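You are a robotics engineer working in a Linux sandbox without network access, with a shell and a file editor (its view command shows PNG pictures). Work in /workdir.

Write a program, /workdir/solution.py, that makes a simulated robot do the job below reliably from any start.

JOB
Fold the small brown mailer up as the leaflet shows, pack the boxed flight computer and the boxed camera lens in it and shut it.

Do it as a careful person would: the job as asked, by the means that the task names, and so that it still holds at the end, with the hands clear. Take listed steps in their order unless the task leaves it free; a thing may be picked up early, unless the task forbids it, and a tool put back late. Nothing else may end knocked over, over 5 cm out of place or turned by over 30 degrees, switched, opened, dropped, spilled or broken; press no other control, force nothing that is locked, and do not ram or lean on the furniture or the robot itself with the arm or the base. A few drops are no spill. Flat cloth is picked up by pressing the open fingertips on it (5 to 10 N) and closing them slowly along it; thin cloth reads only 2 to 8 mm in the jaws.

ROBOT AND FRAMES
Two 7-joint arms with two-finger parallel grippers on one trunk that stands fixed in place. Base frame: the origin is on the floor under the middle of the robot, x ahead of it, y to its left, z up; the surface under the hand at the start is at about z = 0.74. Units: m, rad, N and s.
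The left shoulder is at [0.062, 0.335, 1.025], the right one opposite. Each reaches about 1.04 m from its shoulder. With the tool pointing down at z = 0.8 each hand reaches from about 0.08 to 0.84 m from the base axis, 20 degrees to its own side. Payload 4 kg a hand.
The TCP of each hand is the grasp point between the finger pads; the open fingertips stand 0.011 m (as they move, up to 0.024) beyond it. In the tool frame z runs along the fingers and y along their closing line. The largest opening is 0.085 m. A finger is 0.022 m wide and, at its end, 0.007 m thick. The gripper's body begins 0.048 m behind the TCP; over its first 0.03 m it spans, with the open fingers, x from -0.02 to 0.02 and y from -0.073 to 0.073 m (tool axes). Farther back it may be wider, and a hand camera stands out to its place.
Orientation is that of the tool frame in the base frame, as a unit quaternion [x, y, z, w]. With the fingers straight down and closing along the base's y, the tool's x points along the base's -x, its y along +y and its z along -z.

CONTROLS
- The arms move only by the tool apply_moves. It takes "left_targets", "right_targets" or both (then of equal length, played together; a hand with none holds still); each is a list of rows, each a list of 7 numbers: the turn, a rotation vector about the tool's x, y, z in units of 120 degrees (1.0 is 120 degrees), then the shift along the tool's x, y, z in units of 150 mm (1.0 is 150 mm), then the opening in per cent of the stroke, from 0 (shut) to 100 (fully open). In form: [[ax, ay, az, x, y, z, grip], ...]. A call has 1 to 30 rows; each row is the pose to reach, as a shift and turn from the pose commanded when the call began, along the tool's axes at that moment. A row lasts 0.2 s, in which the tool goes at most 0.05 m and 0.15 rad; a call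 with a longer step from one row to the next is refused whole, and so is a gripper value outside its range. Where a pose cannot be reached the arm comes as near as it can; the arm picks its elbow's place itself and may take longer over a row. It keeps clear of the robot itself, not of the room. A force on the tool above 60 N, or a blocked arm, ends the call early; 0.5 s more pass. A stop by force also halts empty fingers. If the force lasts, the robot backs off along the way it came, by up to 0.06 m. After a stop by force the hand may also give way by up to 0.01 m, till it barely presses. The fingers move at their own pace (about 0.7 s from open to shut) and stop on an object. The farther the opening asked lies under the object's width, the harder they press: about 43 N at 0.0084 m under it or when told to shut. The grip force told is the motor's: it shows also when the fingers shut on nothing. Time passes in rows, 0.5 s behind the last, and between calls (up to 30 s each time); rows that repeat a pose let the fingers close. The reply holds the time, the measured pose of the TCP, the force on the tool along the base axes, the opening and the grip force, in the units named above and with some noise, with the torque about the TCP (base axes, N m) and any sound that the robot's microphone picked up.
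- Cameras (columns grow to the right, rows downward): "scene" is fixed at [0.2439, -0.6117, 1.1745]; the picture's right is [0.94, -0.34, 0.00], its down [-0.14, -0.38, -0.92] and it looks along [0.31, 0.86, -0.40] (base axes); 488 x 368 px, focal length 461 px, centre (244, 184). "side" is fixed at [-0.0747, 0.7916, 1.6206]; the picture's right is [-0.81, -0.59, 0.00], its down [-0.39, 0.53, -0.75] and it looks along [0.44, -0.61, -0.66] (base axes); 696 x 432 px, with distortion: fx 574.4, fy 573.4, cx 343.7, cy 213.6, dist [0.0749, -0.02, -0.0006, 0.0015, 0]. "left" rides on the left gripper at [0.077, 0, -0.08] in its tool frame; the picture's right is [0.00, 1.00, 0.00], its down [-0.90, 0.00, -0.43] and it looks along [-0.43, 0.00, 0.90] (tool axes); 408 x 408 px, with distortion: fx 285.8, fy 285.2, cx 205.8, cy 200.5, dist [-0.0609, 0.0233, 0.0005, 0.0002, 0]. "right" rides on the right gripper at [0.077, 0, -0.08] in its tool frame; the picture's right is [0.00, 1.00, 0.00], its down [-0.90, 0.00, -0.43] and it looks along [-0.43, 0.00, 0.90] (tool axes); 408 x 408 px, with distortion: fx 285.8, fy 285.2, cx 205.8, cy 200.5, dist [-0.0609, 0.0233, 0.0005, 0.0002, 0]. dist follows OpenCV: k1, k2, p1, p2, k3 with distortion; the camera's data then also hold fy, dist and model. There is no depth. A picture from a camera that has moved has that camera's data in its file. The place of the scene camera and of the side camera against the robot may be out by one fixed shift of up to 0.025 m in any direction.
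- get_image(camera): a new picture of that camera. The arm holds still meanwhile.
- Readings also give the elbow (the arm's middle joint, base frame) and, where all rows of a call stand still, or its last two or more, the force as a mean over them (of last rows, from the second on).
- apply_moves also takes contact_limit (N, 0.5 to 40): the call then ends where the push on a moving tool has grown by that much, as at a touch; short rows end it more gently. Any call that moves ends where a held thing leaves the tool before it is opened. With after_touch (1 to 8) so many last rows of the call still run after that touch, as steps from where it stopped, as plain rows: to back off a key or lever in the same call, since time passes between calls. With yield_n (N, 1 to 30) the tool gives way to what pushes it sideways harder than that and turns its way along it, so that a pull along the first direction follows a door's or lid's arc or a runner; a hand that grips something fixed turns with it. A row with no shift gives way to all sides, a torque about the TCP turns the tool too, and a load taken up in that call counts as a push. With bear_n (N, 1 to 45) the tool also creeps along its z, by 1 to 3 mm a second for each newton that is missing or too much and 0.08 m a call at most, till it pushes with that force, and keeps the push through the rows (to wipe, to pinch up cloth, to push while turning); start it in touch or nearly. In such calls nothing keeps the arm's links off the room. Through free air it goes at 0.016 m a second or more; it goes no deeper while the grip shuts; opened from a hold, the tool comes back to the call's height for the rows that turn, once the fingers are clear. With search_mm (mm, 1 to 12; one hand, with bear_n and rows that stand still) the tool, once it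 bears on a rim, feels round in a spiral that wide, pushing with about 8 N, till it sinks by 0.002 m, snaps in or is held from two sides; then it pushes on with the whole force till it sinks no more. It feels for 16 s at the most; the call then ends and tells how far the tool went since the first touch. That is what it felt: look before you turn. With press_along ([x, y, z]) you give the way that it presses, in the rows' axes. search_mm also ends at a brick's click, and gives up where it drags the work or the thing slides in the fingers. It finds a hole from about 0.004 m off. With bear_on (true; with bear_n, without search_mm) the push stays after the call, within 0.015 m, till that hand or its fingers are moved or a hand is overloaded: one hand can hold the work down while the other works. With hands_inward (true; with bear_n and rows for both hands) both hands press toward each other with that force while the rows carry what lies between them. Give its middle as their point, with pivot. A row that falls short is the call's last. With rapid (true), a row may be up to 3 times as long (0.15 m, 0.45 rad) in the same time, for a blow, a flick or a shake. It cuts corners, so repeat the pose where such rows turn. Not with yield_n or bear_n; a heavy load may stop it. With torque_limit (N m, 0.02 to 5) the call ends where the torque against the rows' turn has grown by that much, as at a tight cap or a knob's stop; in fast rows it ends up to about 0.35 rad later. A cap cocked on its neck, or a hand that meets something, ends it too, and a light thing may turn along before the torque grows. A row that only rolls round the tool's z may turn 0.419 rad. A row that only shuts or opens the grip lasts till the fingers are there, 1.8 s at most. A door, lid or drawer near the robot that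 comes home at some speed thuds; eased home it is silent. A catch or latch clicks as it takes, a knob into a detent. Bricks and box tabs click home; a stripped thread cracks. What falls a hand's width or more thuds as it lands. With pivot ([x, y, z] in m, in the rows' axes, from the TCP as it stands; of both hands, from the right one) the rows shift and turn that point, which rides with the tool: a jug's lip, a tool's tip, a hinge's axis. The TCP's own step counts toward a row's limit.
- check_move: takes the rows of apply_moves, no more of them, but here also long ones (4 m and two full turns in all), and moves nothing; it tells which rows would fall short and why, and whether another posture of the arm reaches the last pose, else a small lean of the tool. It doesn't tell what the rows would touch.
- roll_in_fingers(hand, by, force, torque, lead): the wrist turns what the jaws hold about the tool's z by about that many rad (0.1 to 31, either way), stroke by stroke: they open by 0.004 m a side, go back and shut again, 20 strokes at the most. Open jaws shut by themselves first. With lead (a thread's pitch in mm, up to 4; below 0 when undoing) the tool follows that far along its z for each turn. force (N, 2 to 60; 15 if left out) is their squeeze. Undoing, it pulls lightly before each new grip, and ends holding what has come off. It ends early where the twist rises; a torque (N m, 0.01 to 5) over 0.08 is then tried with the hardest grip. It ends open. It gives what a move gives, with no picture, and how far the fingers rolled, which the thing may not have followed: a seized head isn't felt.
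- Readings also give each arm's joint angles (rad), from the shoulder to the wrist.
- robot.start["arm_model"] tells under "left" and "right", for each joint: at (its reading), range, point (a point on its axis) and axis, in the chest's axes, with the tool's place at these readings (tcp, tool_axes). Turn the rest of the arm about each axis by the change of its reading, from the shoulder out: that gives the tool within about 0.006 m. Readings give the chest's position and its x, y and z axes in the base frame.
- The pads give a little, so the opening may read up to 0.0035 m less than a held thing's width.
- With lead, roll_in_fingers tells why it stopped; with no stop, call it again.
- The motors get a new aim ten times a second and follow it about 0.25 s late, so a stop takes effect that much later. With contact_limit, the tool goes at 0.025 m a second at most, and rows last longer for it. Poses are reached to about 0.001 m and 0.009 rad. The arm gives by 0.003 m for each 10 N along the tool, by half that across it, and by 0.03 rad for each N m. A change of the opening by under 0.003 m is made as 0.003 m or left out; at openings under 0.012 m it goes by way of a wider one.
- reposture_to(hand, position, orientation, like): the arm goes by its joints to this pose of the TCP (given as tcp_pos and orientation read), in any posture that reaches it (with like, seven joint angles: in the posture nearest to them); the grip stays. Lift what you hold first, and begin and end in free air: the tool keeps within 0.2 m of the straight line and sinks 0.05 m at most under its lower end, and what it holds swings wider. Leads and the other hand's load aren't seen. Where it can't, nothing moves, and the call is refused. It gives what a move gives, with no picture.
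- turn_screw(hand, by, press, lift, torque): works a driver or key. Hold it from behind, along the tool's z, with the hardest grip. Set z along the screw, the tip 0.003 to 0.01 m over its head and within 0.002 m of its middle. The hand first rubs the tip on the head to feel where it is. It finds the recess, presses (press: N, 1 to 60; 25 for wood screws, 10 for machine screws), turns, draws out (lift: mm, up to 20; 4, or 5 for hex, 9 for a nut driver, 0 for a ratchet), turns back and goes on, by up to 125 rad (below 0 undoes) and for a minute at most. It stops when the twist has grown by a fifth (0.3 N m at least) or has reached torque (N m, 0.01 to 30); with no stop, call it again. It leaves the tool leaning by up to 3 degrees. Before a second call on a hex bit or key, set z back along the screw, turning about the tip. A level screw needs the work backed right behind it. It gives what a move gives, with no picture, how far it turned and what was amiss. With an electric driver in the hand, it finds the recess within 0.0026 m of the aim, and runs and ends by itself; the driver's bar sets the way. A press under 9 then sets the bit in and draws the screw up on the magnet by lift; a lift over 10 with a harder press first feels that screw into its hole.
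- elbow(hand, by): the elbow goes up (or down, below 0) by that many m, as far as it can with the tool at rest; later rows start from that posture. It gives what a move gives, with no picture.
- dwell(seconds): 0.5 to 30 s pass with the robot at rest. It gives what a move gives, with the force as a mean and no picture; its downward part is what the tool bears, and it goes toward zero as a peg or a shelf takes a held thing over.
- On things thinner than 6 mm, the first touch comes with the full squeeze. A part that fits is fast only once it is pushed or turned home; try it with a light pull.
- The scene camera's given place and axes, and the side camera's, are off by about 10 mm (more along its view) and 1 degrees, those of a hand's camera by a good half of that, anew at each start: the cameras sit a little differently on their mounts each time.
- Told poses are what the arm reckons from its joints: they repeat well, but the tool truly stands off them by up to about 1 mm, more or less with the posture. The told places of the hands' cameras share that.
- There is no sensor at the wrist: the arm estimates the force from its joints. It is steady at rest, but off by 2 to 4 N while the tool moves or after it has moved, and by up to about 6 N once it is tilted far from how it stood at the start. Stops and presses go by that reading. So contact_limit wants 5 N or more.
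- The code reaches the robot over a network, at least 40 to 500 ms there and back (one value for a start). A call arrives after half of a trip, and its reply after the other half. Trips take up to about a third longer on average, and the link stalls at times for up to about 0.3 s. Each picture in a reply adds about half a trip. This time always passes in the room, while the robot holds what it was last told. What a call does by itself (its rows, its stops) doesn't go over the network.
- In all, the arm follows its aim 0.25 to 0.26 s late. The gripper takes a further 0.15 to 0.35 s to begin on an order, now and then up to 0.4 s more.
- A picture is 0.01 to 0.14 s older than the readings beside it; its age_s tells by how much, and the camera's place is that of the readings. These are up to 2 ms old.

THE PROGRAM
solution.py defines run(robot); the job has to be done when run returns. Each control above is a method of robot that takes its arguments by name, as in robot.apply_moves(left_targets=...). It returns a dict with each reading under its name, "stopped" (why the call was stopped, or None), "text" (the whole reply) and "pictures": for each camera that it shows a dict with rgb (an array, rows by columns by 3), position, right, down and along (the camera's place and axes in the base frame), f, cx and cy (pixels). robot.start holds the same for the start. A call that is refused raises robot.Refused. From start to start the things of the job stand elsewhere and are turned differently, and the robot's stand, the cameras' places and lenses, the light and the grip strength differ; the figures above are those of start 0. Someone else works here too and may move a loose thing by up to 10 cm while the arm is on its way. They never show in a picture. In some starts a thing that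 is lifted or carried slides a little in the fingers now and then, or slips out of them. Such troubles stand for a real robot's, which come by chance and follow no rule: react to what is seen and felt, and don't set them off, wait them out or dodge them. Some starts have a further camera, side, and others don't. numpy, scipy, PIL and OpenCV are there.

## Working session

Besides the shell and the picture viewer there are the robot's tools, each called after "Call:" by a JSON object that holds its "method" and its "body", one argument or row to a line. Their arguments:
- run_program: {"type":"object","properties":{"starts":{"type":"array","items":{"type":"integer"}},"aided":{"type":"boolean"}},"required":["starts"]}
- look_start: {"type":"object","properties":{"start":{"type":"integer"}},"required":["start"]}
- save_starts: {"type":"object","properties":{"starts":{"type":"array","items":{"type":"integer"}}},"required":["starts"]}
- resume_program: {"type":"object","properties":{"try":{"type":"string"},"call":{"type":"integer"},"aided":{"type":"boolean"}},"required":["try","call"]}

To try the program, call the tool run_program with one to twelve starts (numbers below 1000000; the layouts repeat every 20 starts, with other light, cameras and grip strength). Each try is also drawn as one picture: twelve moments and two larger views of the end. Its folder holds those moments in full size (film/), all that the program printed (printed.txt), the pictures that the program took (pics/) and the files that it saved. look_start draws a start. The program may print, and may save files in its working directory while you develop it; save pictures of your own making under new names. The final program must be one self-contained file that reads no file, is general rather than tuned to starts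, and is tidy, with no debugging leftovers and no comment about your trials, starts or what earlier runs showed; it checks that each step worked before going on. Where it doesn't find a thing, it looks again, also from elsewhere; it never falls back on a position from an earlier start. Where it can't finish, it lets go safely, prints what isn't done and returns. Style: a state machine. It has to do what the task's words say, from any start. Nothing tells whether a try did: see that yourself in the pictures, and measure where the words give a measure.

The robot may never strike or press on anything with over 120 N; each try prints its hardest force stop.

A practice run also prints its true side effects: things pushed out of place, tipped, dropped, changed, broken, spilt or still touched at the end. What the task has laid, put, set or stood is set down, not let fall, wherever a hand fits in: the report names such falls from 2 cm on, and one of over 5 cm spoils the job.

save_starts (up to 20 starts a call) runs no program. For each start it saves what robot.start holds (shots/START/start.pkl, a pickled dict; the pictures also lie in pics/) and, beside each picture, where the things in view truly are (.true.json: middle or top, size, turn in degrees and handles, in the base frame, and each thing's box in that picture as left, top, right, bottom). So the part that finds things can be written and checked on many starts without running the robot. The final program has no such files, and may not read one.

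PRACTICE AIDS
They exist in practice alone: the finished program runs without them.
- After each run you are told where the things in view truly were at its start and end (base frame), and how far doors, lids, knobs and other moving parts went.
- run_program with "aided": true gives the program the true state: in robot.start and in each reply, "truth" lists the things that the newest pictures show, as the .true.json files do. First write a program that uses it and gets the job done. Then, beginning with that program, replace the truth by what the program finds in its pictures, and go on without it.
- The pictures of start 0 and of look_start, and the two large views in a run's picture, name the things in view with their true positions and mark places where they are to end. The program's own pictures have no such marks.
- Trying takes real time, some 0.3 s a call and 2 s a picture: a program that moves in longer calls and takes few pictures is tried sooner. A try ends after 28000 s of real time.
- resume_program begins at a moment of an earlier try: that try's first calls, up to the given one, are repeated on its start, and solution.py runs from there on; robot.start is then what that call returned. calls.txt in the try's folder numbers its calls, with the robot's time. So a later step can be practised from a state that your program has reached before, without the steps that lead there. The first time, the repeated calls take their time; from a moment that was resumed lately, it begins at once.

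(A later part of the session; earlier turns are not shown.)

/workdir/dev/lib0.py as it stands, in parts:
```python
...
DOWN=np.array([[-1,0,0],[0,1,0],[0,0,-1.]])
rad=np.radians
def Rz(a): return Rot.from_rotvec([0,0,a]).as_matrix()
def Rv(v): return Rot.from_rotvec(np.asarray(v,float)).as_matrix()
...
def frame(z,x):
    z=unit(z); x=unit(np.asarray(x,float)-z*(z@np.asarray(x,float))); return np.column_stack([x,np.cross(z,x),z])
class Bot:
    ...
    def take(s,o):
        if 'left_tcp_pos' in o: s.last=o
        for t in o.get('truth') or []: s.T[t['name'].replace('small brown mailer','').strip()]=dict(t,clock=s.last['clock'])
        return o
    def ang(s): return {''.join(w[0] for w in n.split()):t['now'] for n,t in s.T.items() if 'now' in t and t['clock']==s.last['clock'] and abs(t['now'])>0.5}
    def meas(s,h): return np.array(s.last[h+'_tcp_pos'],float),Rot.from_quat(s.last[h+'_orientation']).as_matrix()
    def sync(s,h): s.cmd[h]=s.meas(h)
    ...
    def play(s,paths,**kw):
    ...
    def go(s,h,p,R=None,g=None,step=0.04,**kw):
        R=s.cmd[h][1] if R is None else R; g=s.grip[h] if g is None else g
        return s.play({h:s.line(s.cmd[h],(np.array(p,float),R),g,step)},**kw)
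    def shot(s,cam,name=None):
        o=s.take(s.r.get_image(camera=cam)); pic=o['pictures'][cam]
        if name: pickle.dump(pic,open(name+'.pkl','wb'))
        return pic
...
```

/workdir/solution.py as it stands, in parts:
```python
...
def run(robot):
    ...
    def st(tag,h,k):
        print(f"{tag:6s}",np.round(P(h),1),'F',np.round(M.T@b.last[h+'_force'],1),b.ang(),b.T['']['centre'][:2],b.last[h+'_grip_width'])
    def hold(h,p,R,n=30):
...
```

Call:
{"method": "run_program", "body": {
  "starts": [6],
  "aided": true
}}

```text
start 6: the program ran to its end; ended at 62 s after 30 calls; force stops 0; side effects: returns box is still touched; picture: runs/011_start6/film.png
truly, at the start (base frame, m): small brown mailer middle [0.428, 0.009, 0.741], turned -82.0 degrees; boxed flight computer middle [0.388, 0.304, 0.748], turned -28.0 degrees; small brown mailer inside top [0.432, 0.01, 0.743], turned -82.0 degrees; boxed camera lens middle [0.397, -0.291, 0.748], turned 134.0 degrees; small brown mailer right inner wall middle [0.453, -0.172, 0.741], turned to -0.0 degrees (shut 90.0, open 0.0); small brown mailer right wall top middle [0.448, -0.14, 0.741], turned to -0.0 degrees (shut 90.0, open 0.0); small brown mailer right back ear middle [0.521, -0.086, 0.741], turned to 0.0 degrees (shut 90.0, open 0.0); small brown mailer right outer wall middle [0.444, -0.108, 0.741], turned to -0.0 degrees (shut 90.0, open 0.0); small brown mailer right lid wing middle [0.6, -0.067, 0.741], turned to 0.0 degrees (shut 90.0, open 0.0); small brown mailer right front ear middle [0.364, -0.108, 0.741], turned to -0.0 degrees (shut 90.0, open 0.0); small brown mailer back wall middle [0.508, 0.02, 0.741], turned to -0.0 degrees (shut 90.0, open 0.0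); small brown mailer left inner wall middle [0.404, 0.191, 0.741], turned to -0.0 degrees (shut 90.0, open 0.0); small brown mailer left wall top middle [0.408, 0.159, 0.741], turned to -0.0 degrees (shut 90.0, open 0.0); small brown mailer lid middle [0.587, 0.031, 0.741], turned to -0.0 degrees (shut 90.0, open 0.0); small brown mailer left outer wall middle [0.412, 0.126, 0.741], turned to -0.0 degrees (shut 90.0, open 0.0); small brown mailer left back ear middle [0.493, 0.127, 0.741], turned to 0.0 degrees (shut 90.0, open 0.0)
truly, at the end (base frame, m): small brown mailer middle [0.434, 0.009, 0.741], turned -81.0 degrees; boxed flight computer middle [0.388, 0.304, 0.748], turned -28.0 degrees; small brown mailer inside top [0.438, 0.01, 0.743], turned -81.0 degrees; boxed camera lens middle [0.397, -0.291, 0.748], turned 134.0 degrees; small brown mailer left outer wall middle [0.415, 0.126, 0.741], turned to 0.0 degrees (shut 90.0, open 0.0); small brown mailer front wall middle [0.358, -0.003, 0.756], turned to 29.2 degrees (shut 90.0, open 0.0); small brown mailer left front ear middle [0.342, 0.103, 0.755], turned to 0.0 degrees (shut 90.0, open 0.0); small brown mailer back wall middle [0.514, 0.022, 0.741], turned to 0.0 degrees (shut 90.0, open 0.0); small brown mailer left back ear middle [0.495, 0.128, 0.742], turned to 0.0 degrees (shut 90.0, open 0.0); small brown mailer left wall top middle [0.41, 0.158, 0.742], turned to -0.0 degrees (shut 90.0, open 0.0); small brown mailer left inner wall middle [0.405, 0.189, 0.742], turned to -0.0 degrees (shut 90.0, open 0.0); small brown mailer right outer wall middle [0.453, -0.107, 0.742], turned to 0.5 degrees (shut 90.0, open 0.0); small brown mailer lid middle [0.592, 0.035, 0.742], turned to -0.0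 degrees (shut 90.0, open 0.0); small brown mailer left lid wing middle [0.577, 0.132, 0.742], turned to 0.0 degrees (shut 90.0, open 0.0); small brown mailer right front ear middle [0.376, -0.109, 0.755], turned to 0.0 degrees (shut 90.0, open 0.0); small brown mailer right back ear middle [0.53, -0.084, 0.742], turned to 0.0 degrees (shut 90.0, open 0.0)
truly, parts that move: small brown mailer right inner wall turns from 90 (shut) to 0 (open) degrees: -0 at the start, -0 to 62 on the way, 29.9 at the end; small brown mailer right wall top turns from 90 (shut) to 0 (open) degrees: -0 at the start, -0 to 14.4 on the way, 0.2 at the end; small brown mailer right back ear turns from 90 (shut) to 0 (open) degrees: 0 at the start, 0 to 0 on the way, 0 at the end; small brown mailer right outer wall turns from 90 (shut) to 0 (open) degrees: -0 at the start, -0.1 to 0.5 on the way, 0.5 at the end; small brown mailer right lid wing turns from 90 (shut) to 0 (open) degrees: 0 at the start, 0 to 0 on the way, 0 at the end; small brown mailer right front ear turns from 90 (shut) to 0 (open) degrees: -0 at the start, -0 to -0 on the way, 0 at the end; small brown mailer back wall turns from 90 (shut) to 0 (open) degrees: -0 at the start, -0 to -0 on the way, 0 at the end; small brown mailer left inner wall turns from 90 (shut) to 0 (open) degrees: -0 at the start, -0 to -0 on the way, -0 at the end
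touch  [  24.7 -175.4   14.1] F [ 1.5 -0.6  1.6] {} [0.428, 0.009] 0.0851
push   [  24.4 -170.    13.2] F [  1.  -12.4   0.5] {} [0.428, 0.009] 0.0858
crank  [  24.8 -167.9   29.7] F [  2.3 -13.4   3.7] {'riw': 7.9, 'rwt': 7.1} [0.428, 0.009] 0.0858
crank  [  24.4 -161.    45.9] F [ -0.5 -10.8   4.1] {'riw': 17.5, 'rwt': 14.4} [0.428, 0.009] 0.0858
crank  [  24.5 -149.4   58.9] F [-1.6 -8.5  7.2] {'riw': 38.3, 'rwt': 11.5} [0.428, 0.009] 0.0858
crank  [  24.5 -133.9   67.9] F [-0.1 -7.1  9.3] {'riw': 62.0, 'rwt': 6.5} [0.428, 0.009] 0.0858
rel    [  23.9 -155.8   73.9] F [-0.2 -0.5  1. ] {'riw': 29.9} [0.428, 0.009] 0.0851
touch  [-127.4  -30.4   24.4] F [ 0.8 -0.7  1. ] {} [0.428, 0.009] 0.0101
push   [-117.4  -31.2   24.9] F [-10.2  -1.3   7.5] {} [0.43, 0.009] 0.0105
crank  [-112.1  -32.5   36.4] F [-11.5  -3.    0.4] {'fw': 11.2} [0.433, 0.009] 0.0101
crank  [-106.4  -32.7   52.5] F [-12.   -1.9   3.4] {'fw': 28.0} [0.434, 0.009] 0.0101
crank  [-95.6 -32.4  66.9] F [-8.1 -3.6  6.1] {'fw': 45.6} [0.434, 0.009] 0.0101
crank  [-83.1 -31.6  76.5] F [-9.1 -1.5  5.8] {'fw': 60.1} [0.434, 0.009] 0.0101
rel    [-102.2  -31.3   85.7] F [ 0.8 -1.   0.8] {'fw': 29.2} [0.434, 0.009] 0.0101
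```

```bash
cd /workdir && cat > dev/exp5.py <<'E'
def run(robot):
    b=Bot(robot); b.grip={'left':100,'right':12}
    c=np.array([0.434,0.009,0.74]); M=Rz(rad(8.8)); W=lambda u,v,z:c+M@np.array([u,v,z])/1000
    P=lambda h:M.T@(b.meas(h)[0]-c)*1000
    def st(tag,h='right'):
        print(f"{tag:6s}",np.round(P(h),1),'F',np.round(M.T@b.last[h+'_force'],1),b.ang().get('fw'),b.T['']['centre'][:2])
    b.go('left',b.cmd['left'][0]+[0,0,0.06]); b.sync('left')
    R=M@frame([-0.3,-0.5,-0.8],[0,1,0]); b.go('left',W(45,62,80),R,0); b.go('left',W(45,62,30)); b.go('left',W(45,62,0),step=0.004,contact_limit=6)
    b.play({'left':[(*b.cmd['left'],0)]*5},bear_n=25,bear_on=True,press_along=list(R.T@[0,0,-1]))
    def at(a,r=45):
        t=rad(np.interp(a,[60,120,175],[35,10,10])); R=M@Rv([0,-t,0])@DOWN
        p=np.array([-51.4-r*np.cos(rad(a))-1.5*np.sin(rad(a)),-35,1.5+r*np.sin(rad(a))-1.5*np.cos(rad(a))])
        corner=[-11,0,24] if a<=170 else [-11,0,24]
        return W(*p)-R@corner/1000,R,0
    b.go('right',at(20,80)[0]+[0,0,0.03],at(20)[1],0); b.sync('right')
    b.go('right',at(15,70)[0]); b.go('right',at(25)[0],step=0.005)
    for a0,a in ((25,150),(80,160),(80,166),(80,172),(80,178)):
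        b.play({'right':[at(x) for x in np.linspace(a0,a,int((a-a0)/5))]}); st(f'{a}')
        b.play({'right':[at(x) for x in np.linspace(a,70,10)]}); st('back')
    b.go('right',b.cmd['right'][0]+[0,-0.1,0.15]); b.go('left',b.cmd['left'][0]+[0,0.05,0.2]); b.sync('left')
    # silhouettes of the right gripper, seen by the left camera
    b.go('right',[0.45,-0.08,1.0],DOWN,100)
    RL=frame([0,-np.cos(rad(25.5)),np.sin(rad(25.5))],[0,0,1])
    b.take(robot.reposture_to(hand='left',position=[0.45,0.2,1.03],orientation=list(Rot.from_matrix(RL).as_quat()))); b.sync('left')
    b.go('left',b.cmd['left'][0],g=100)
    for nm,R,g in (('x100',DOWN,100),('y100',Rz(rad(90))@DOWN,100),('y060',None,60),('y000',None,0)):
        b.go('right',[0.45,-0.08,1.0],R,g); b.play({'right':[(*b.cmd['right'],g)]*4}); pic=b.shot('left')
        pickle.dump(dict(pic,pose=b.meas('right')),open(nm+'.pkl','wb'))
E
cat dev/lib0.py dev/exp5.py > solution.py; python3 -c "import solution"
```

```text
(no output)
```

Call:
{"method": "resume_program", "body": {
  "try": "011_start6",
  "call": 30,
  "aided": true
}}

```text
start 6: the program crashed; ended at 126 s after 22 calls; force stops 0; side effects: none; picture: runs/012_start6/film.png
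truly, at the start (base frame, m): small brown mailer middle [0.428, 0.009, 0.741], turned -82.0 degrees; boxed flight computer middle [0.388, 0.304, 0.748], turned -28.0 degrees; small brown mailer inside top [0.432, 0.01, 0.743], turned -82.0 degrees; boxed camera lens middle [0.397, -0.291, 0.748], turned 134.0 degrees; small brown mailer right inner wall middle [0.453, -0.172, 0.741], turned to -0.0 degrees (shut 90.0, open 0.0); small brown mailer right wall top middle [0.448, -0.14, 0.741], turned to -0.0 degrees (shut 90.0, open 0.0); small brown mailer right back ear middle [0.521, -0.086, 0.741], turned to 0.0 degrees (shut 90.0, open 0.0); small brown mailer right outer wall middle [0.444, -0.108, 0.741], turned to -0.0 degrees (shut 90.0, open 0.0); small brown mailer right lid wing middle [0.6, -0.067, 0.741], turned to 0.0 degrees (shut 90.0, open 0.0); small brown mailer right front ear middle [0.364, -0.108, 0.741], turned to -0.0 degrees (shut 90.0, open 0.0); small brown mailer back wall middle [0.508, 0.02, 0.741], turned to -0.0 degrees (shut 90.0, open 0.0); small brown mailer left inner wall middle [0.404, 0.191, 0.741], turned to -0.0 degrees (shut 90.0, open 0.0); small brown mailer left wall top middle [0.408, 0.159, 0.741], turned to -0.0 degrees (shut 90.0, open 0.0); small brown mailer lid middle [0.587, 0.031, 0.741], turned to -0.0 degrees (shut 90.0, open 0.0); small brown mailer left outer wall middle [0.412, 0.126, 0.741], turned to -0.0 degrees (shut 90.0, open 0.0); small brown mailer left back ear middle [0.493, 0.127, 0.741], turned to 0.0 degrees (shut 90.0, open 0.0)
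truly, at the end (base frame, m): small brown mailer middle [0.504, 0.024, 0.742], turned -80.0 degrees; boxed flight computer middle [0.388, 0.304, 0.748], turned -28.0 degrees; small brown mailer inside top [0.508, 0.025, 0.743], turned -80.0 degrees; boxed camera lens middle [0.397, -0.291, 0.748], turned 134.0 degrees; small brown mailer right front ear middle [0.444, -0.095, 0.748], turned to 0.0 degrees (shut 90.0, open 0.0); small brown mailer left front ear middle [0.409, 0.117, 0.748], turned to 0.0 degrees (shut 90.0, open 0.0); small brown mailer left outer wall middle [0.485, 0.14, 0.742], turned to 0.0 degrees (shut 90.0, open 0.0); small brown mailer right inner wall middle [0.534, -0.153, 0.756], turned to 29.5 degrees (shut 90.0, open 0.0); small brown mailer front wall middle [0.425, 0.011, 0.748], turned to 13.1 degrees (shut 90.0, open 0.0); small brown mailer right outer wall middle [0.524, -0.092, 0.742], turned to 0.1 degrees (shut 90.0, open 0.0); small brown mailer left wall top middle [0.479, 0.173, 0.742], turned to -0.0 degrees (shut 90.0, open 0.0); small brown mailer right wall top middle [0.529, -0.125, 0.742], turned to 0.2 degrees (shut 90.0, open 0.0); small brown mailer left inner wall middle [0.474, 0.204, 0.742], turned to -0.0 degrees (shut 90.0, open 0.0); small brown mailer left back ear middle [0.565, 0.143, 0.742], turned to 0.0 degrees (shut 90.0, open 0.0); small brown mailer right back ear middle [0.601, -0.069, 0.742], turned to 0.0 degrees (shut 90.0, open 0.0); small brown mailer back wall middle [0.584, 0.037, 0.742], turned to -0.5 degrees (shut 90.0, open 0.0)
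truly, parts that move: small brown mailer right inner wall turns from 90 (shut) to 0 (open) degrees: -0 at the start, -0 to 62 on the way, 29.5 at the end; small brown mailer right wall top turns from 90 (shut) to 0 (open) degrees: -0 at the start, -0 to 14.4 on the way, 0.2 at the end; small brown mailer right back ear turns from 90 (shut) to 0 (open) degrees: 0 at the start, 0 to 0 on the way, 0 at the end; small brown mailer right outer wall turns from 90 (shut) to 0 (open) degrees: -0 at the start, -0.1 to 0.5 on the way, 0.1 at the end; small brown mailer right lid wing turns from 90 (shut) to 0 (open) degrees: 0 at the start, 0 to 0 on the way, 0 at the end; small brown mailer right front ear turns from 90 (shut) to 0 (open) degrees: -0 at the start, -0 to -0 on the way, 0 at the end; small brown mailer back wall turns from 90 (shut) to 0 (open) degrees: -0 at the start, -2.2 to 3.8 on the way, -0.5 at the end; small brown mailer left inner wall turns from 90 (shut) to 0 (open) degrees: -0 at the start, -0 to -0 on the way, -0 at the end
   off left [ -3.    1.  -14.1] [-0.407, 1.096, -1.216, 2.117, 1.415, 0.529, 2.939]
   >> left hand out of reach, approached as far as the arm can: row 2 (row 2: joint 7 at its end (1 is at the shoulder); short by 0.006 m and 0.035 rad)
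   off left [-21.   -8.1  -8.2] [-0.304, 1.976, -2.218, 1.894, 1.621, 1.747, 3.061]
   >> left hand out of reach, approached as far as the arm can: row 1 (row 1: joint 7 at its end (1 is at the shoulder); short by 0.023 m and 0.0 rad)
   off left [-20.8  -7.8  41.1] [-0.304, 1.974, -2.215, 1.894, 1.623, 1.745, 3.061]
   >> left hand out of reach, approached as far as the arm can: row 2 (row 2: joint 7 at its end (1 is at the shoulder); short by 0.004 m and 0.0 rad)
   off left [-20.   -6.9  66.7] [-0.309, 1.979, -2.206, 1.89, 1.627, 1.742, 3.06]
   >> left hand out of reach, approached as far as the arm can: row 1 (row 1: joint 7 at its end (1 is at the shoulder); short by 0.0 m and 0.0 rad)
150    [-28.3 -34.3  46.3] F [-1.9  0.2  2. ] 36.9 [0.505, 0.025]
back   [-89.9 -34.4  57.4] F [ 0.8 -0.7  1.8] 30.0 [0.505, 0.025]
160    [-24.1 -34.7  39.7] F [ 0.2 -0.1  3.4] 12.8 [0.505, 0.025]
back   [-90.  -35.1  57.8] F [-0.4 -0.6  2. ] 22.5 [0.5, 0.023]
166    [-22.9 -34.5  35.2] F [-0.8 -0.4  3.5] 7.2 [0.505, 0.025]
back   [-89.9 -34.3  57.7] F [ 1.2 -0.1  0.9] 18.9 [0.5, 0.023]
172    [-22.3 -34.5  30.8] F [-0.5  0.3  2.5] 2.6 [0.505, 0.024]
back   [-90.2 -34.1  57.9] F [ 1.1 -0.6  1.3] 14.3 [0.504, 0.024]
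178    [-22.5 -34.   29.8] F [-4.3 -0.9 11.3] 1.8 [0.505, 0.024]
back   [-90.1 -34.6  58.3] F [ 2.1 -0.1  1. ] 13.1 [0.504, 0.024]
Traceback (most recent call last):
  File "solution.py", line 83, in run
    b.take(robot.reposture_to(hand='left',position=[0.45,0.2,1.03],orientation=list(Rot.from_matrix(RL).as_quat()))); b.sync('left')
           ~~~~~~~~~~~~~~~~~~^^^^^^^^^^^^^^^^^^^^^^^^^^^^^^^^^^^^^^^^^^^^^^^^^^^^^^^^^^^^^^^^^^^^^^^^^^^^^^^^^^^^^^
Refused: it found no way there; nothing moved
```

```bash
cd /workdir; ls; ls dev runs; cat dev/lib0.py; cat dev/exp4.py
```

```text
dev
pics
runs
shots
solution.py
start0
summ.py
dev:
exp1.py
exp2.py
exp3.py
exp4.py
exp5.py
geo.py
lib0.py
ortho.py
show.py

runs:
002_start0
003_start6
004_start6
005_start6
006_start6
007_start6
008_start6
009_start6
010_start7
011_start6
012_start6
import numpy as np, cv2, json, pickle, time
from scipy.spatial.transform import Rotation as Rot
DOWN=np.array([[-1,0,0],[0,1,0],[0,0,-1.]])
rad=np.radians
def Rz(a): return Rot.from_rotvec([0,0,a]).as_matrix()
def Rv(v): return Rot.from_rotvec(np.asarray(v,float)).as_matrix()
def unit(v): v=np.asarray(v,float); return v/np.linalg.norm(v)
def frame(z,x):
    z=unit(z); x=unit(np.asarray(x,float)-z*(z@np.asarray(x,float))); return np.column_stack([x,np.cross(z,x),z])
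class Bot:
    def __init__(s,robot):
        s.r=robot; s.last=robot.start; s.cmd={}; s.grip={}; s.T={}
        for h in('left','right'):
            s.sync(h); s.grip[h]=min(100,s.last[h+'_grip_width']/0.085*100)
        s.take(robot.start)
    def take(s,o):
        if 'left_tcp_pos' in o: s.last=o
        for t in o.get('truth') or []: s.T[t['name'].replace('small brown mailer','').strip()]=dict(t,clock=s.last['clock'])
        return o
    def ang(s): return {''.join(w[0] for w in n.split()):t['now'] for n,t in s.T.items() if 'now' in t and t['clock']==s.last['clock'] and abs(t['now'])>0.5}
    def meas(s,h): return np.array(s.last[h+'_tcp_pos'],float),Rot.from_quat(s.last[h+'_orientation']).as_matrix()
    def sync(s,h): s.cmd[h]=s.meas(h)
    def row(s,h,p,R,g):
        p0,R0=s.cmd[h]
        return [*(Rot.from_matrix(R0.T@R).as_rotvec()/np.radians(120)),*(R0.T@(p-p0)/0.15),float(np.clip(g,0,100))]
    def extra(s):
        return ' | '.join(l for l in s.last['text'].split('\n') if not l.startswith(('left_','right_','chest','clock','truth','stops so far')) and 'joints allow' not in l)
    def play(s,paths,**kw):
        n=max(len(v) for v in paths.values())
        paths={h:v+[v[-1]]*(n-len(v)) for h,v in paths.items()}
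        for i in range(0,n,30):
            a={h+'_targets':[s.row(h,*w) for w in v[i:i+30]] for h,v in paths.items()}
            s.take(s.r.apply_moves(**a,**kw))
            if s.extra() and 'as much as was asked' not in s.extra(): print('   >>',s.extra().replace('the force on the tool changed by as much as was asked; the commanded pose now lies on the row\'s line, as far along as the tool got','touch')[:300])
            for h,v in paths.items():
                w=v[i:i+30][-1]; s.cmd[h]=(w[0],w[1]); s.grip[h]=w[2]
                e=s.meas(h)[0]-w[0]
                if np.linalg.norm(e)>0.006 or 'bear_n' in kw:
                    s.sync(h)
                    if not s.last['stopped'] and 'bear_n' not in kw: print('   off',h,np.round(e*1000,1),s.last[h+'_joint angles'])
            if s.last['stopped']:
                for h in paths: s.sync(h)
                break
        return s.last
    def line(s,a,b,g,step=0.04,turn=0.13):
        n=int(max(1,np.ceil(np.linalg.norm(b[0]-a[0])/step),np.ceil(Rot.from_matrix(a[1].T@b[1]).magnitude()/turn)))
        rv=Rot.from_matrix(a[1].T@b[1]).as_rotvec()
        return [(a[0]+(b[0]-a[0])*k/n,a[1]@Rv(rv*k/n),g) for k in range(1,n+1)]
    def go(s,h,p,R=None,g=None,step=0.04,**kw):
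        R=s.cmd[h][1] if R is None else R; g=s.grip[h] if g is None else g
        return s.play({h:s.line(s.cmd[h],(np.array(p,float),R),g,step)},**kw)
    def shot(s,cam,name=None):
        o=s.take(s.r.get_image(camera=cam)); pic=o['pictures'][cam]
        if name: pickle.dump(pic,open(name+'.pkl','wb'))
        return pic
    def box(s):
        T=s.T; c=np.array(T['']['centre'],float); c[2]=0.74
        d=np.array(T['left outer wall']['pivot'])-T['right outer wall']['pivot']; d[2]=0
        v=unit(d); return c,np.column_stack([[v[1],-v[0],0],v,[0,0,1]])
def run(robot):
    b=Bot(robot)
    c,M=b.box(); W=lambda u,v,z:c+M@np.array([u,v,z])/1000
    P=lambda h:M.T@(b.meas(h)[0]-c)*1000
    def st(tag,h,k):
        print(f"{tag:6s}",np.round(P(h),1),'F',np.round(M.T@b.last[h+'_force'],1),b.ang(),b.T['']['centre'][:2],b.last[h+'_grip_width'])
    def hold(h,p,R,n=30):
        b.go(h,W(p[0],p[1],120),R,100); b.sync(h); b.go(h,W(p[0],p[1],28)); b.go(h,W(p[0],p[1],0),step=0.004,contact_limit=6)
        b.play({h:[(*b.cmd[h],100)]*5},bear_n=n,bear_on=True,press_along=list(R.T@[0,0,-1]))
    def crank(h,edge,d,L,R,g,half,n,top,k):
        d=np.array([*d,0.]); e=np.array([*edge,0.])
        b.go(h,W(*(e-d*(half+5)+[0,0,120])),R,g); b.go(h,W(*(e-d*(half+5)+[0,0,35]))); b.sync(h); b.shot(h,k)
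        b.go(h,W(*(e-d*(half+5))),step=0.003,contact_limit=6); st('touch',h,k)
        b.go(h,b.cmd[h][0]+M@d*0.004+[0,0,0.0003])
        b.play({h:[(*b.cmd[h],g)]*3},bear_n=n,press_along=list(R.T@M@d)); st('push',h,k)
        at=lambda a:M@(d*L*(1-np.cos(rad(a)))+[0,0,L*np.sin(rad(a))])/1000
        for a0 in range(0,top,15):
            p=b.cmd[h][0]; m=rad(a0+7)
            b.play({h:[(p+at(x)-at(a0),R,g) for x in np.linspace(a0,a0+15,11)[1:]]},bear_n=n,press_along=list(R.T@M@(d*np.cos(m)-[0,0,np.sin(m)]))); st('crank',h,k)
            if np.linalg.norm(b.cmd[h][0]-p-at(a0+15)+at(a0))>0.008: break
        b.shot('scene',k+'s')
        b.go(h,b.cmd[h][0]-M@d*0.025+[0,0,0.01],step=0.004); b.sync(h); st('rel',h,k)
        b.go(h,b.cmd[h][0]+[0,0,0.08]); b.sync(h)
    t=rad(30)
    hold('left',(0,50),M@frame([0,-np.sin(t),-np.cos(t)],[0,1,0]))
    crank('right',(25,-211.3),(0,1),60.5,M@Rv([rad(4),0,0])@DOWN,100,-41.7,12,60,'pad')
    crank('right',(-110.7,-30),(1,0),59.3,M@DOWN,12,11,12,60,'side')
```

```bash
cd /workdir; cat dev/exp5.py; cat dev/show.py dev/ortho.py dev/geo.py; ls runs/012*; ls start0 start0/pics
```

```text
def run(robot):
    b=Bot(robot); b.grip={'left':100,'right':12}
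    c=np.array([0.434,0.009,0.74]); M=Rz(rad(8.8)); W=lambda u,v,z:c+M@np.array([u,v,z])/1000
    P=lambda h:M.T@(b.meas(h)[0]-c)*1000
    def st(tag,h='right'):
        print(f"{tag:6s}",np.round(P(h),1),'F',np.round(M.T@b.last[h+'_force'],1),b.ang().get('fw'),b.T['']['centre'][:2])
    b.go('left',b.cmd['left'][0]+[0,0,0.06]); b.sync('left')
    R=M@frame([-0.3,-0.5,-0.8],[0,1,0]); b.go('left',W(45,62,80),R,0); b.go('left',W(45,62,30)); b.go('left',W(45,62,0),step=0.004,contact_limit=6)
    b.play({'left':[(*b.cmd['left'],0)]*5},bear_n=25,bear_on=True,press_along=list(R.T@[0,0,-1]))
    def at(a,r=45):
        t=rad(np.interp(a,[60,120,175],[35,10,10])); R=M@Rv([0,-t,0])@DOWN
        p=np.array([-51.4-r*np.cos(rad(a))-1.5*np.sin(rad(a)),-35,1.5+r*np.sin(rad(a))-1.5*np.cos(rad(a))])
        corner=[-11,0,24] if a<=170 else [-11,0,24]
        return W(*p)-R@corner/1000,R,0
    b.go('right',at(20,80)[0]+[0,0,0.03],at(20)[1],0); b.sync('right')
    b.go('right',at(15,70)[0]); b.go('right',at(25)[0],step=0.005)
    for a0,a in ((25,150),(80,160),(80,166),(80,172),(80,178)):
        b.play({'right':[at(x) for x in np.linspace(a0,a,int((a-a0)/5))]}); st(f'{a}')
        b.play({'right':[at(x) for x in np.linspace(a,70,10)]}); st('back')
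    b.go('right',b.cmd['right'][0]+[0,-0.1,0.15]); b.go('left',b.cmd['left'][0]+[0,0.05,0.2]); b.sync('left')
    # silhouettes of the right gripper, seen by the left camera
    b.go('right',[0.45,-0.08,1.0],DOWN,100)
    RL=frame([0,-np.cos(rad(25.5)),np.sin(rad(25.5))],[0,0,1])
    b.take(robot.reposture_to(hand='left',position=[0.45,0.2,1.03],orientation=list(Rot.from_matrix(RL).as_quat()))); b.sync('left')
    b.go('left',b.cmd['left'][0],g=100)
    for nm,R,g in (('x100',DOWN,100),('y100',Rz(rad(90))@DOWN,100),('y060',None,60),('y000',None,0)):
        b.go('right',[0.45,-0.08,1.0],R,g); b.play({'right':[(*b.cmd['right'],g)]*4}); pic=b.shot('left')
        pickle.dump(dict(pic,pose=b.meas('right')),open(nm+'.pkl','wb'))
import sys,pickle,cv2,numpy as np,glob,os
# usage: show.py run names... [s=scale] [n=cols]
args=[a for a in sys.argv[1:] if '=' not in a]; kw=dict(a.split('=') for a in sys.argv[1:] if '=' in a)
run=sorted(glob.glob('/workdir/runs/*'))[-1] if args[0]=='last' else glob.glob(f'/workdir/runs/{args[0]}*')[0]
sc=float(kw.get('s',1.3)); n=int(kw.get('n',3)); ims=[]
for a in args[1:]:
    fs=sorted(glob.glob(f'{run}/{a}.pkl')+glob.glob(f'{run}/pics/{a}.png')+glob.glob(f'{run}/{a}.png'))
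    for f in fs:
        im=pickle.load(open(f,'rb'))['rgb'][:,:,::-1] if f.endswith('pkl') else cv2.imread(f)
        if 'crop' in kw and im.shape[0]!=im.shape[1]:
            x0,y0,x1,y1=map(int,kw['crop'].split(',')); im=im[y0:y1,x0:x1]
        H=int(408*sc); im=cv2.resize(np.ascontiguousarray(im),(int(im.shape[1]*H/im.shape[0]),H),interpolation=cv2.INTER_CUBIC)
        cv2.putText(im,os.path.basename(f)[:-4],(4,18),0,0.6,(0,255,255),2); ims.append(im)
rows=[np.hstack(ims[i:i+n]) for i in range(0,len(ims),n)]; w=max(r.shape[1] for r in rows)
cv2.imwrite('/tmp/a.png',np.vstack([np.pad(r,((0,0),(0,w-r.shape[1]),(0,0))) for r in rows]))
import pickle,cv2,numpy as np
from scipy.spatial.transform import Rotation as Rot
def proj(p,P):
    d=P-p['position']; x=d@p['right']/(d@p['along']); y=d@p['down']/(d@p['along'])
    k=p.get('dist',[0]*5); r=x*x+y*y; f=1+k[0]*r+k[1]*r*r+k[4]*r**3
    return np.stack([(x*f+2*k[2]*x*y+k[3]*(r+2*x*x))*p['f']+p['cx'],(y*f+k[2]*(r+2*y*y)+2*k[3]*x*y)*p.get('fy',p['f'])+p['cy']],-1)
def ortho(p,c,a,us,vs,z=0.743):
    M=Rot.from_rotvec([0,0,a]).as_matrix(); U,V=np.meshgrid(us,vs)
    P=np.stack([U/1000,V/1000,0*U],-1)@M.T+[c[0],c[1],z]
    m=proj(p,P).astype('f4')-0.5
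    return cv2.remap(np.ascontiguousarray(p['rgb'][:,:,::-1]),m[...,0],m[...,1],cv2.INTER_CUBIC)
if __name__=='__main__':
    out=[]
    for n,(u0,u1,v0,v1) in (('top1',(-125,125,-225,-55)),('top4',(20,280,-140,10))):
        p=pickle.load(open(f'runs/002_start0/{n}.pkl','rb'))
        S=5; im=ortho(p,(0.451,0.124),np.radians(11.6),np.arange(u0,u0+260,1/S),np.arange(v0,v1,1/S))
        im=np.clip((im.astype(float)-130)*1.8+130,0,255).astype('u1')
        for u in range(-120,281,20):
            x=(u-u0)*S; cv2.putText(im,str(u),(x+2,12),0,0.4,(255,0,0),1)
            for v in range(-220,11,20): cv2.drawMarker(im,(x,(v-v0)*S),(255,0,0),0,7,1)
        for v in range(-220,11,20): cv2.putText(im,str(v),(2,(v-v0)*S-2),0,0.4,(255,0,0),1)
        out.append(im)
    cv2.imwrite('/tmp/a.png',np.vstack(out))
import json,pickle,numpy as np,collections
acc=collections.defaultdict(list)
for i in range(20):
    T={}
    for c in ['left','right','scene','side']:
        try:
            for t in json.load(open(f'shots/{i}/pics/000_{c}.true.json'))['things']: T[t['name'].replace('small brown mailer','').strip()]=t
        except FileNotFoundError: pass
    c=np.array(T['']['centre'][:2])
    d=np.array(T['left inner wall']['centre'][:2])-T['right inner wall']['centre'][:2] if 'left inner wall' in T and 'right inner wall' in T else None
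    if d is None: a=np.radians(T['']['yaw']+180); v=np.array([np.cos(a),np.sin(a)])
    else: v=d/np.linalg.norm(d)
    u=np.array([v[1],-v[0]]); M=np.array([u,v])
    for n,t in T.items():
        if 'pivot' in t:
            h=t.get('handles',[[np.nan]*3])[0]
            acc[n].append([*(M@(t['centre'][:2]-c)),*(M@(t['pivot'][:2]-c)),*(M@(h[:2]-c))])
for n in sorted(acc): print(f'{n:20s}',len(acc[n]),np.round(np.mean(acc[n],0)*1000,1))
calls.txt
film
film.png
printed.txt
solution.py
start0:
pics

start0/pics:
000_left.json
000_left.png
000_right.json
000_right.png
000_scene.json
000_scene.png
000_side.json
000_side.png
```

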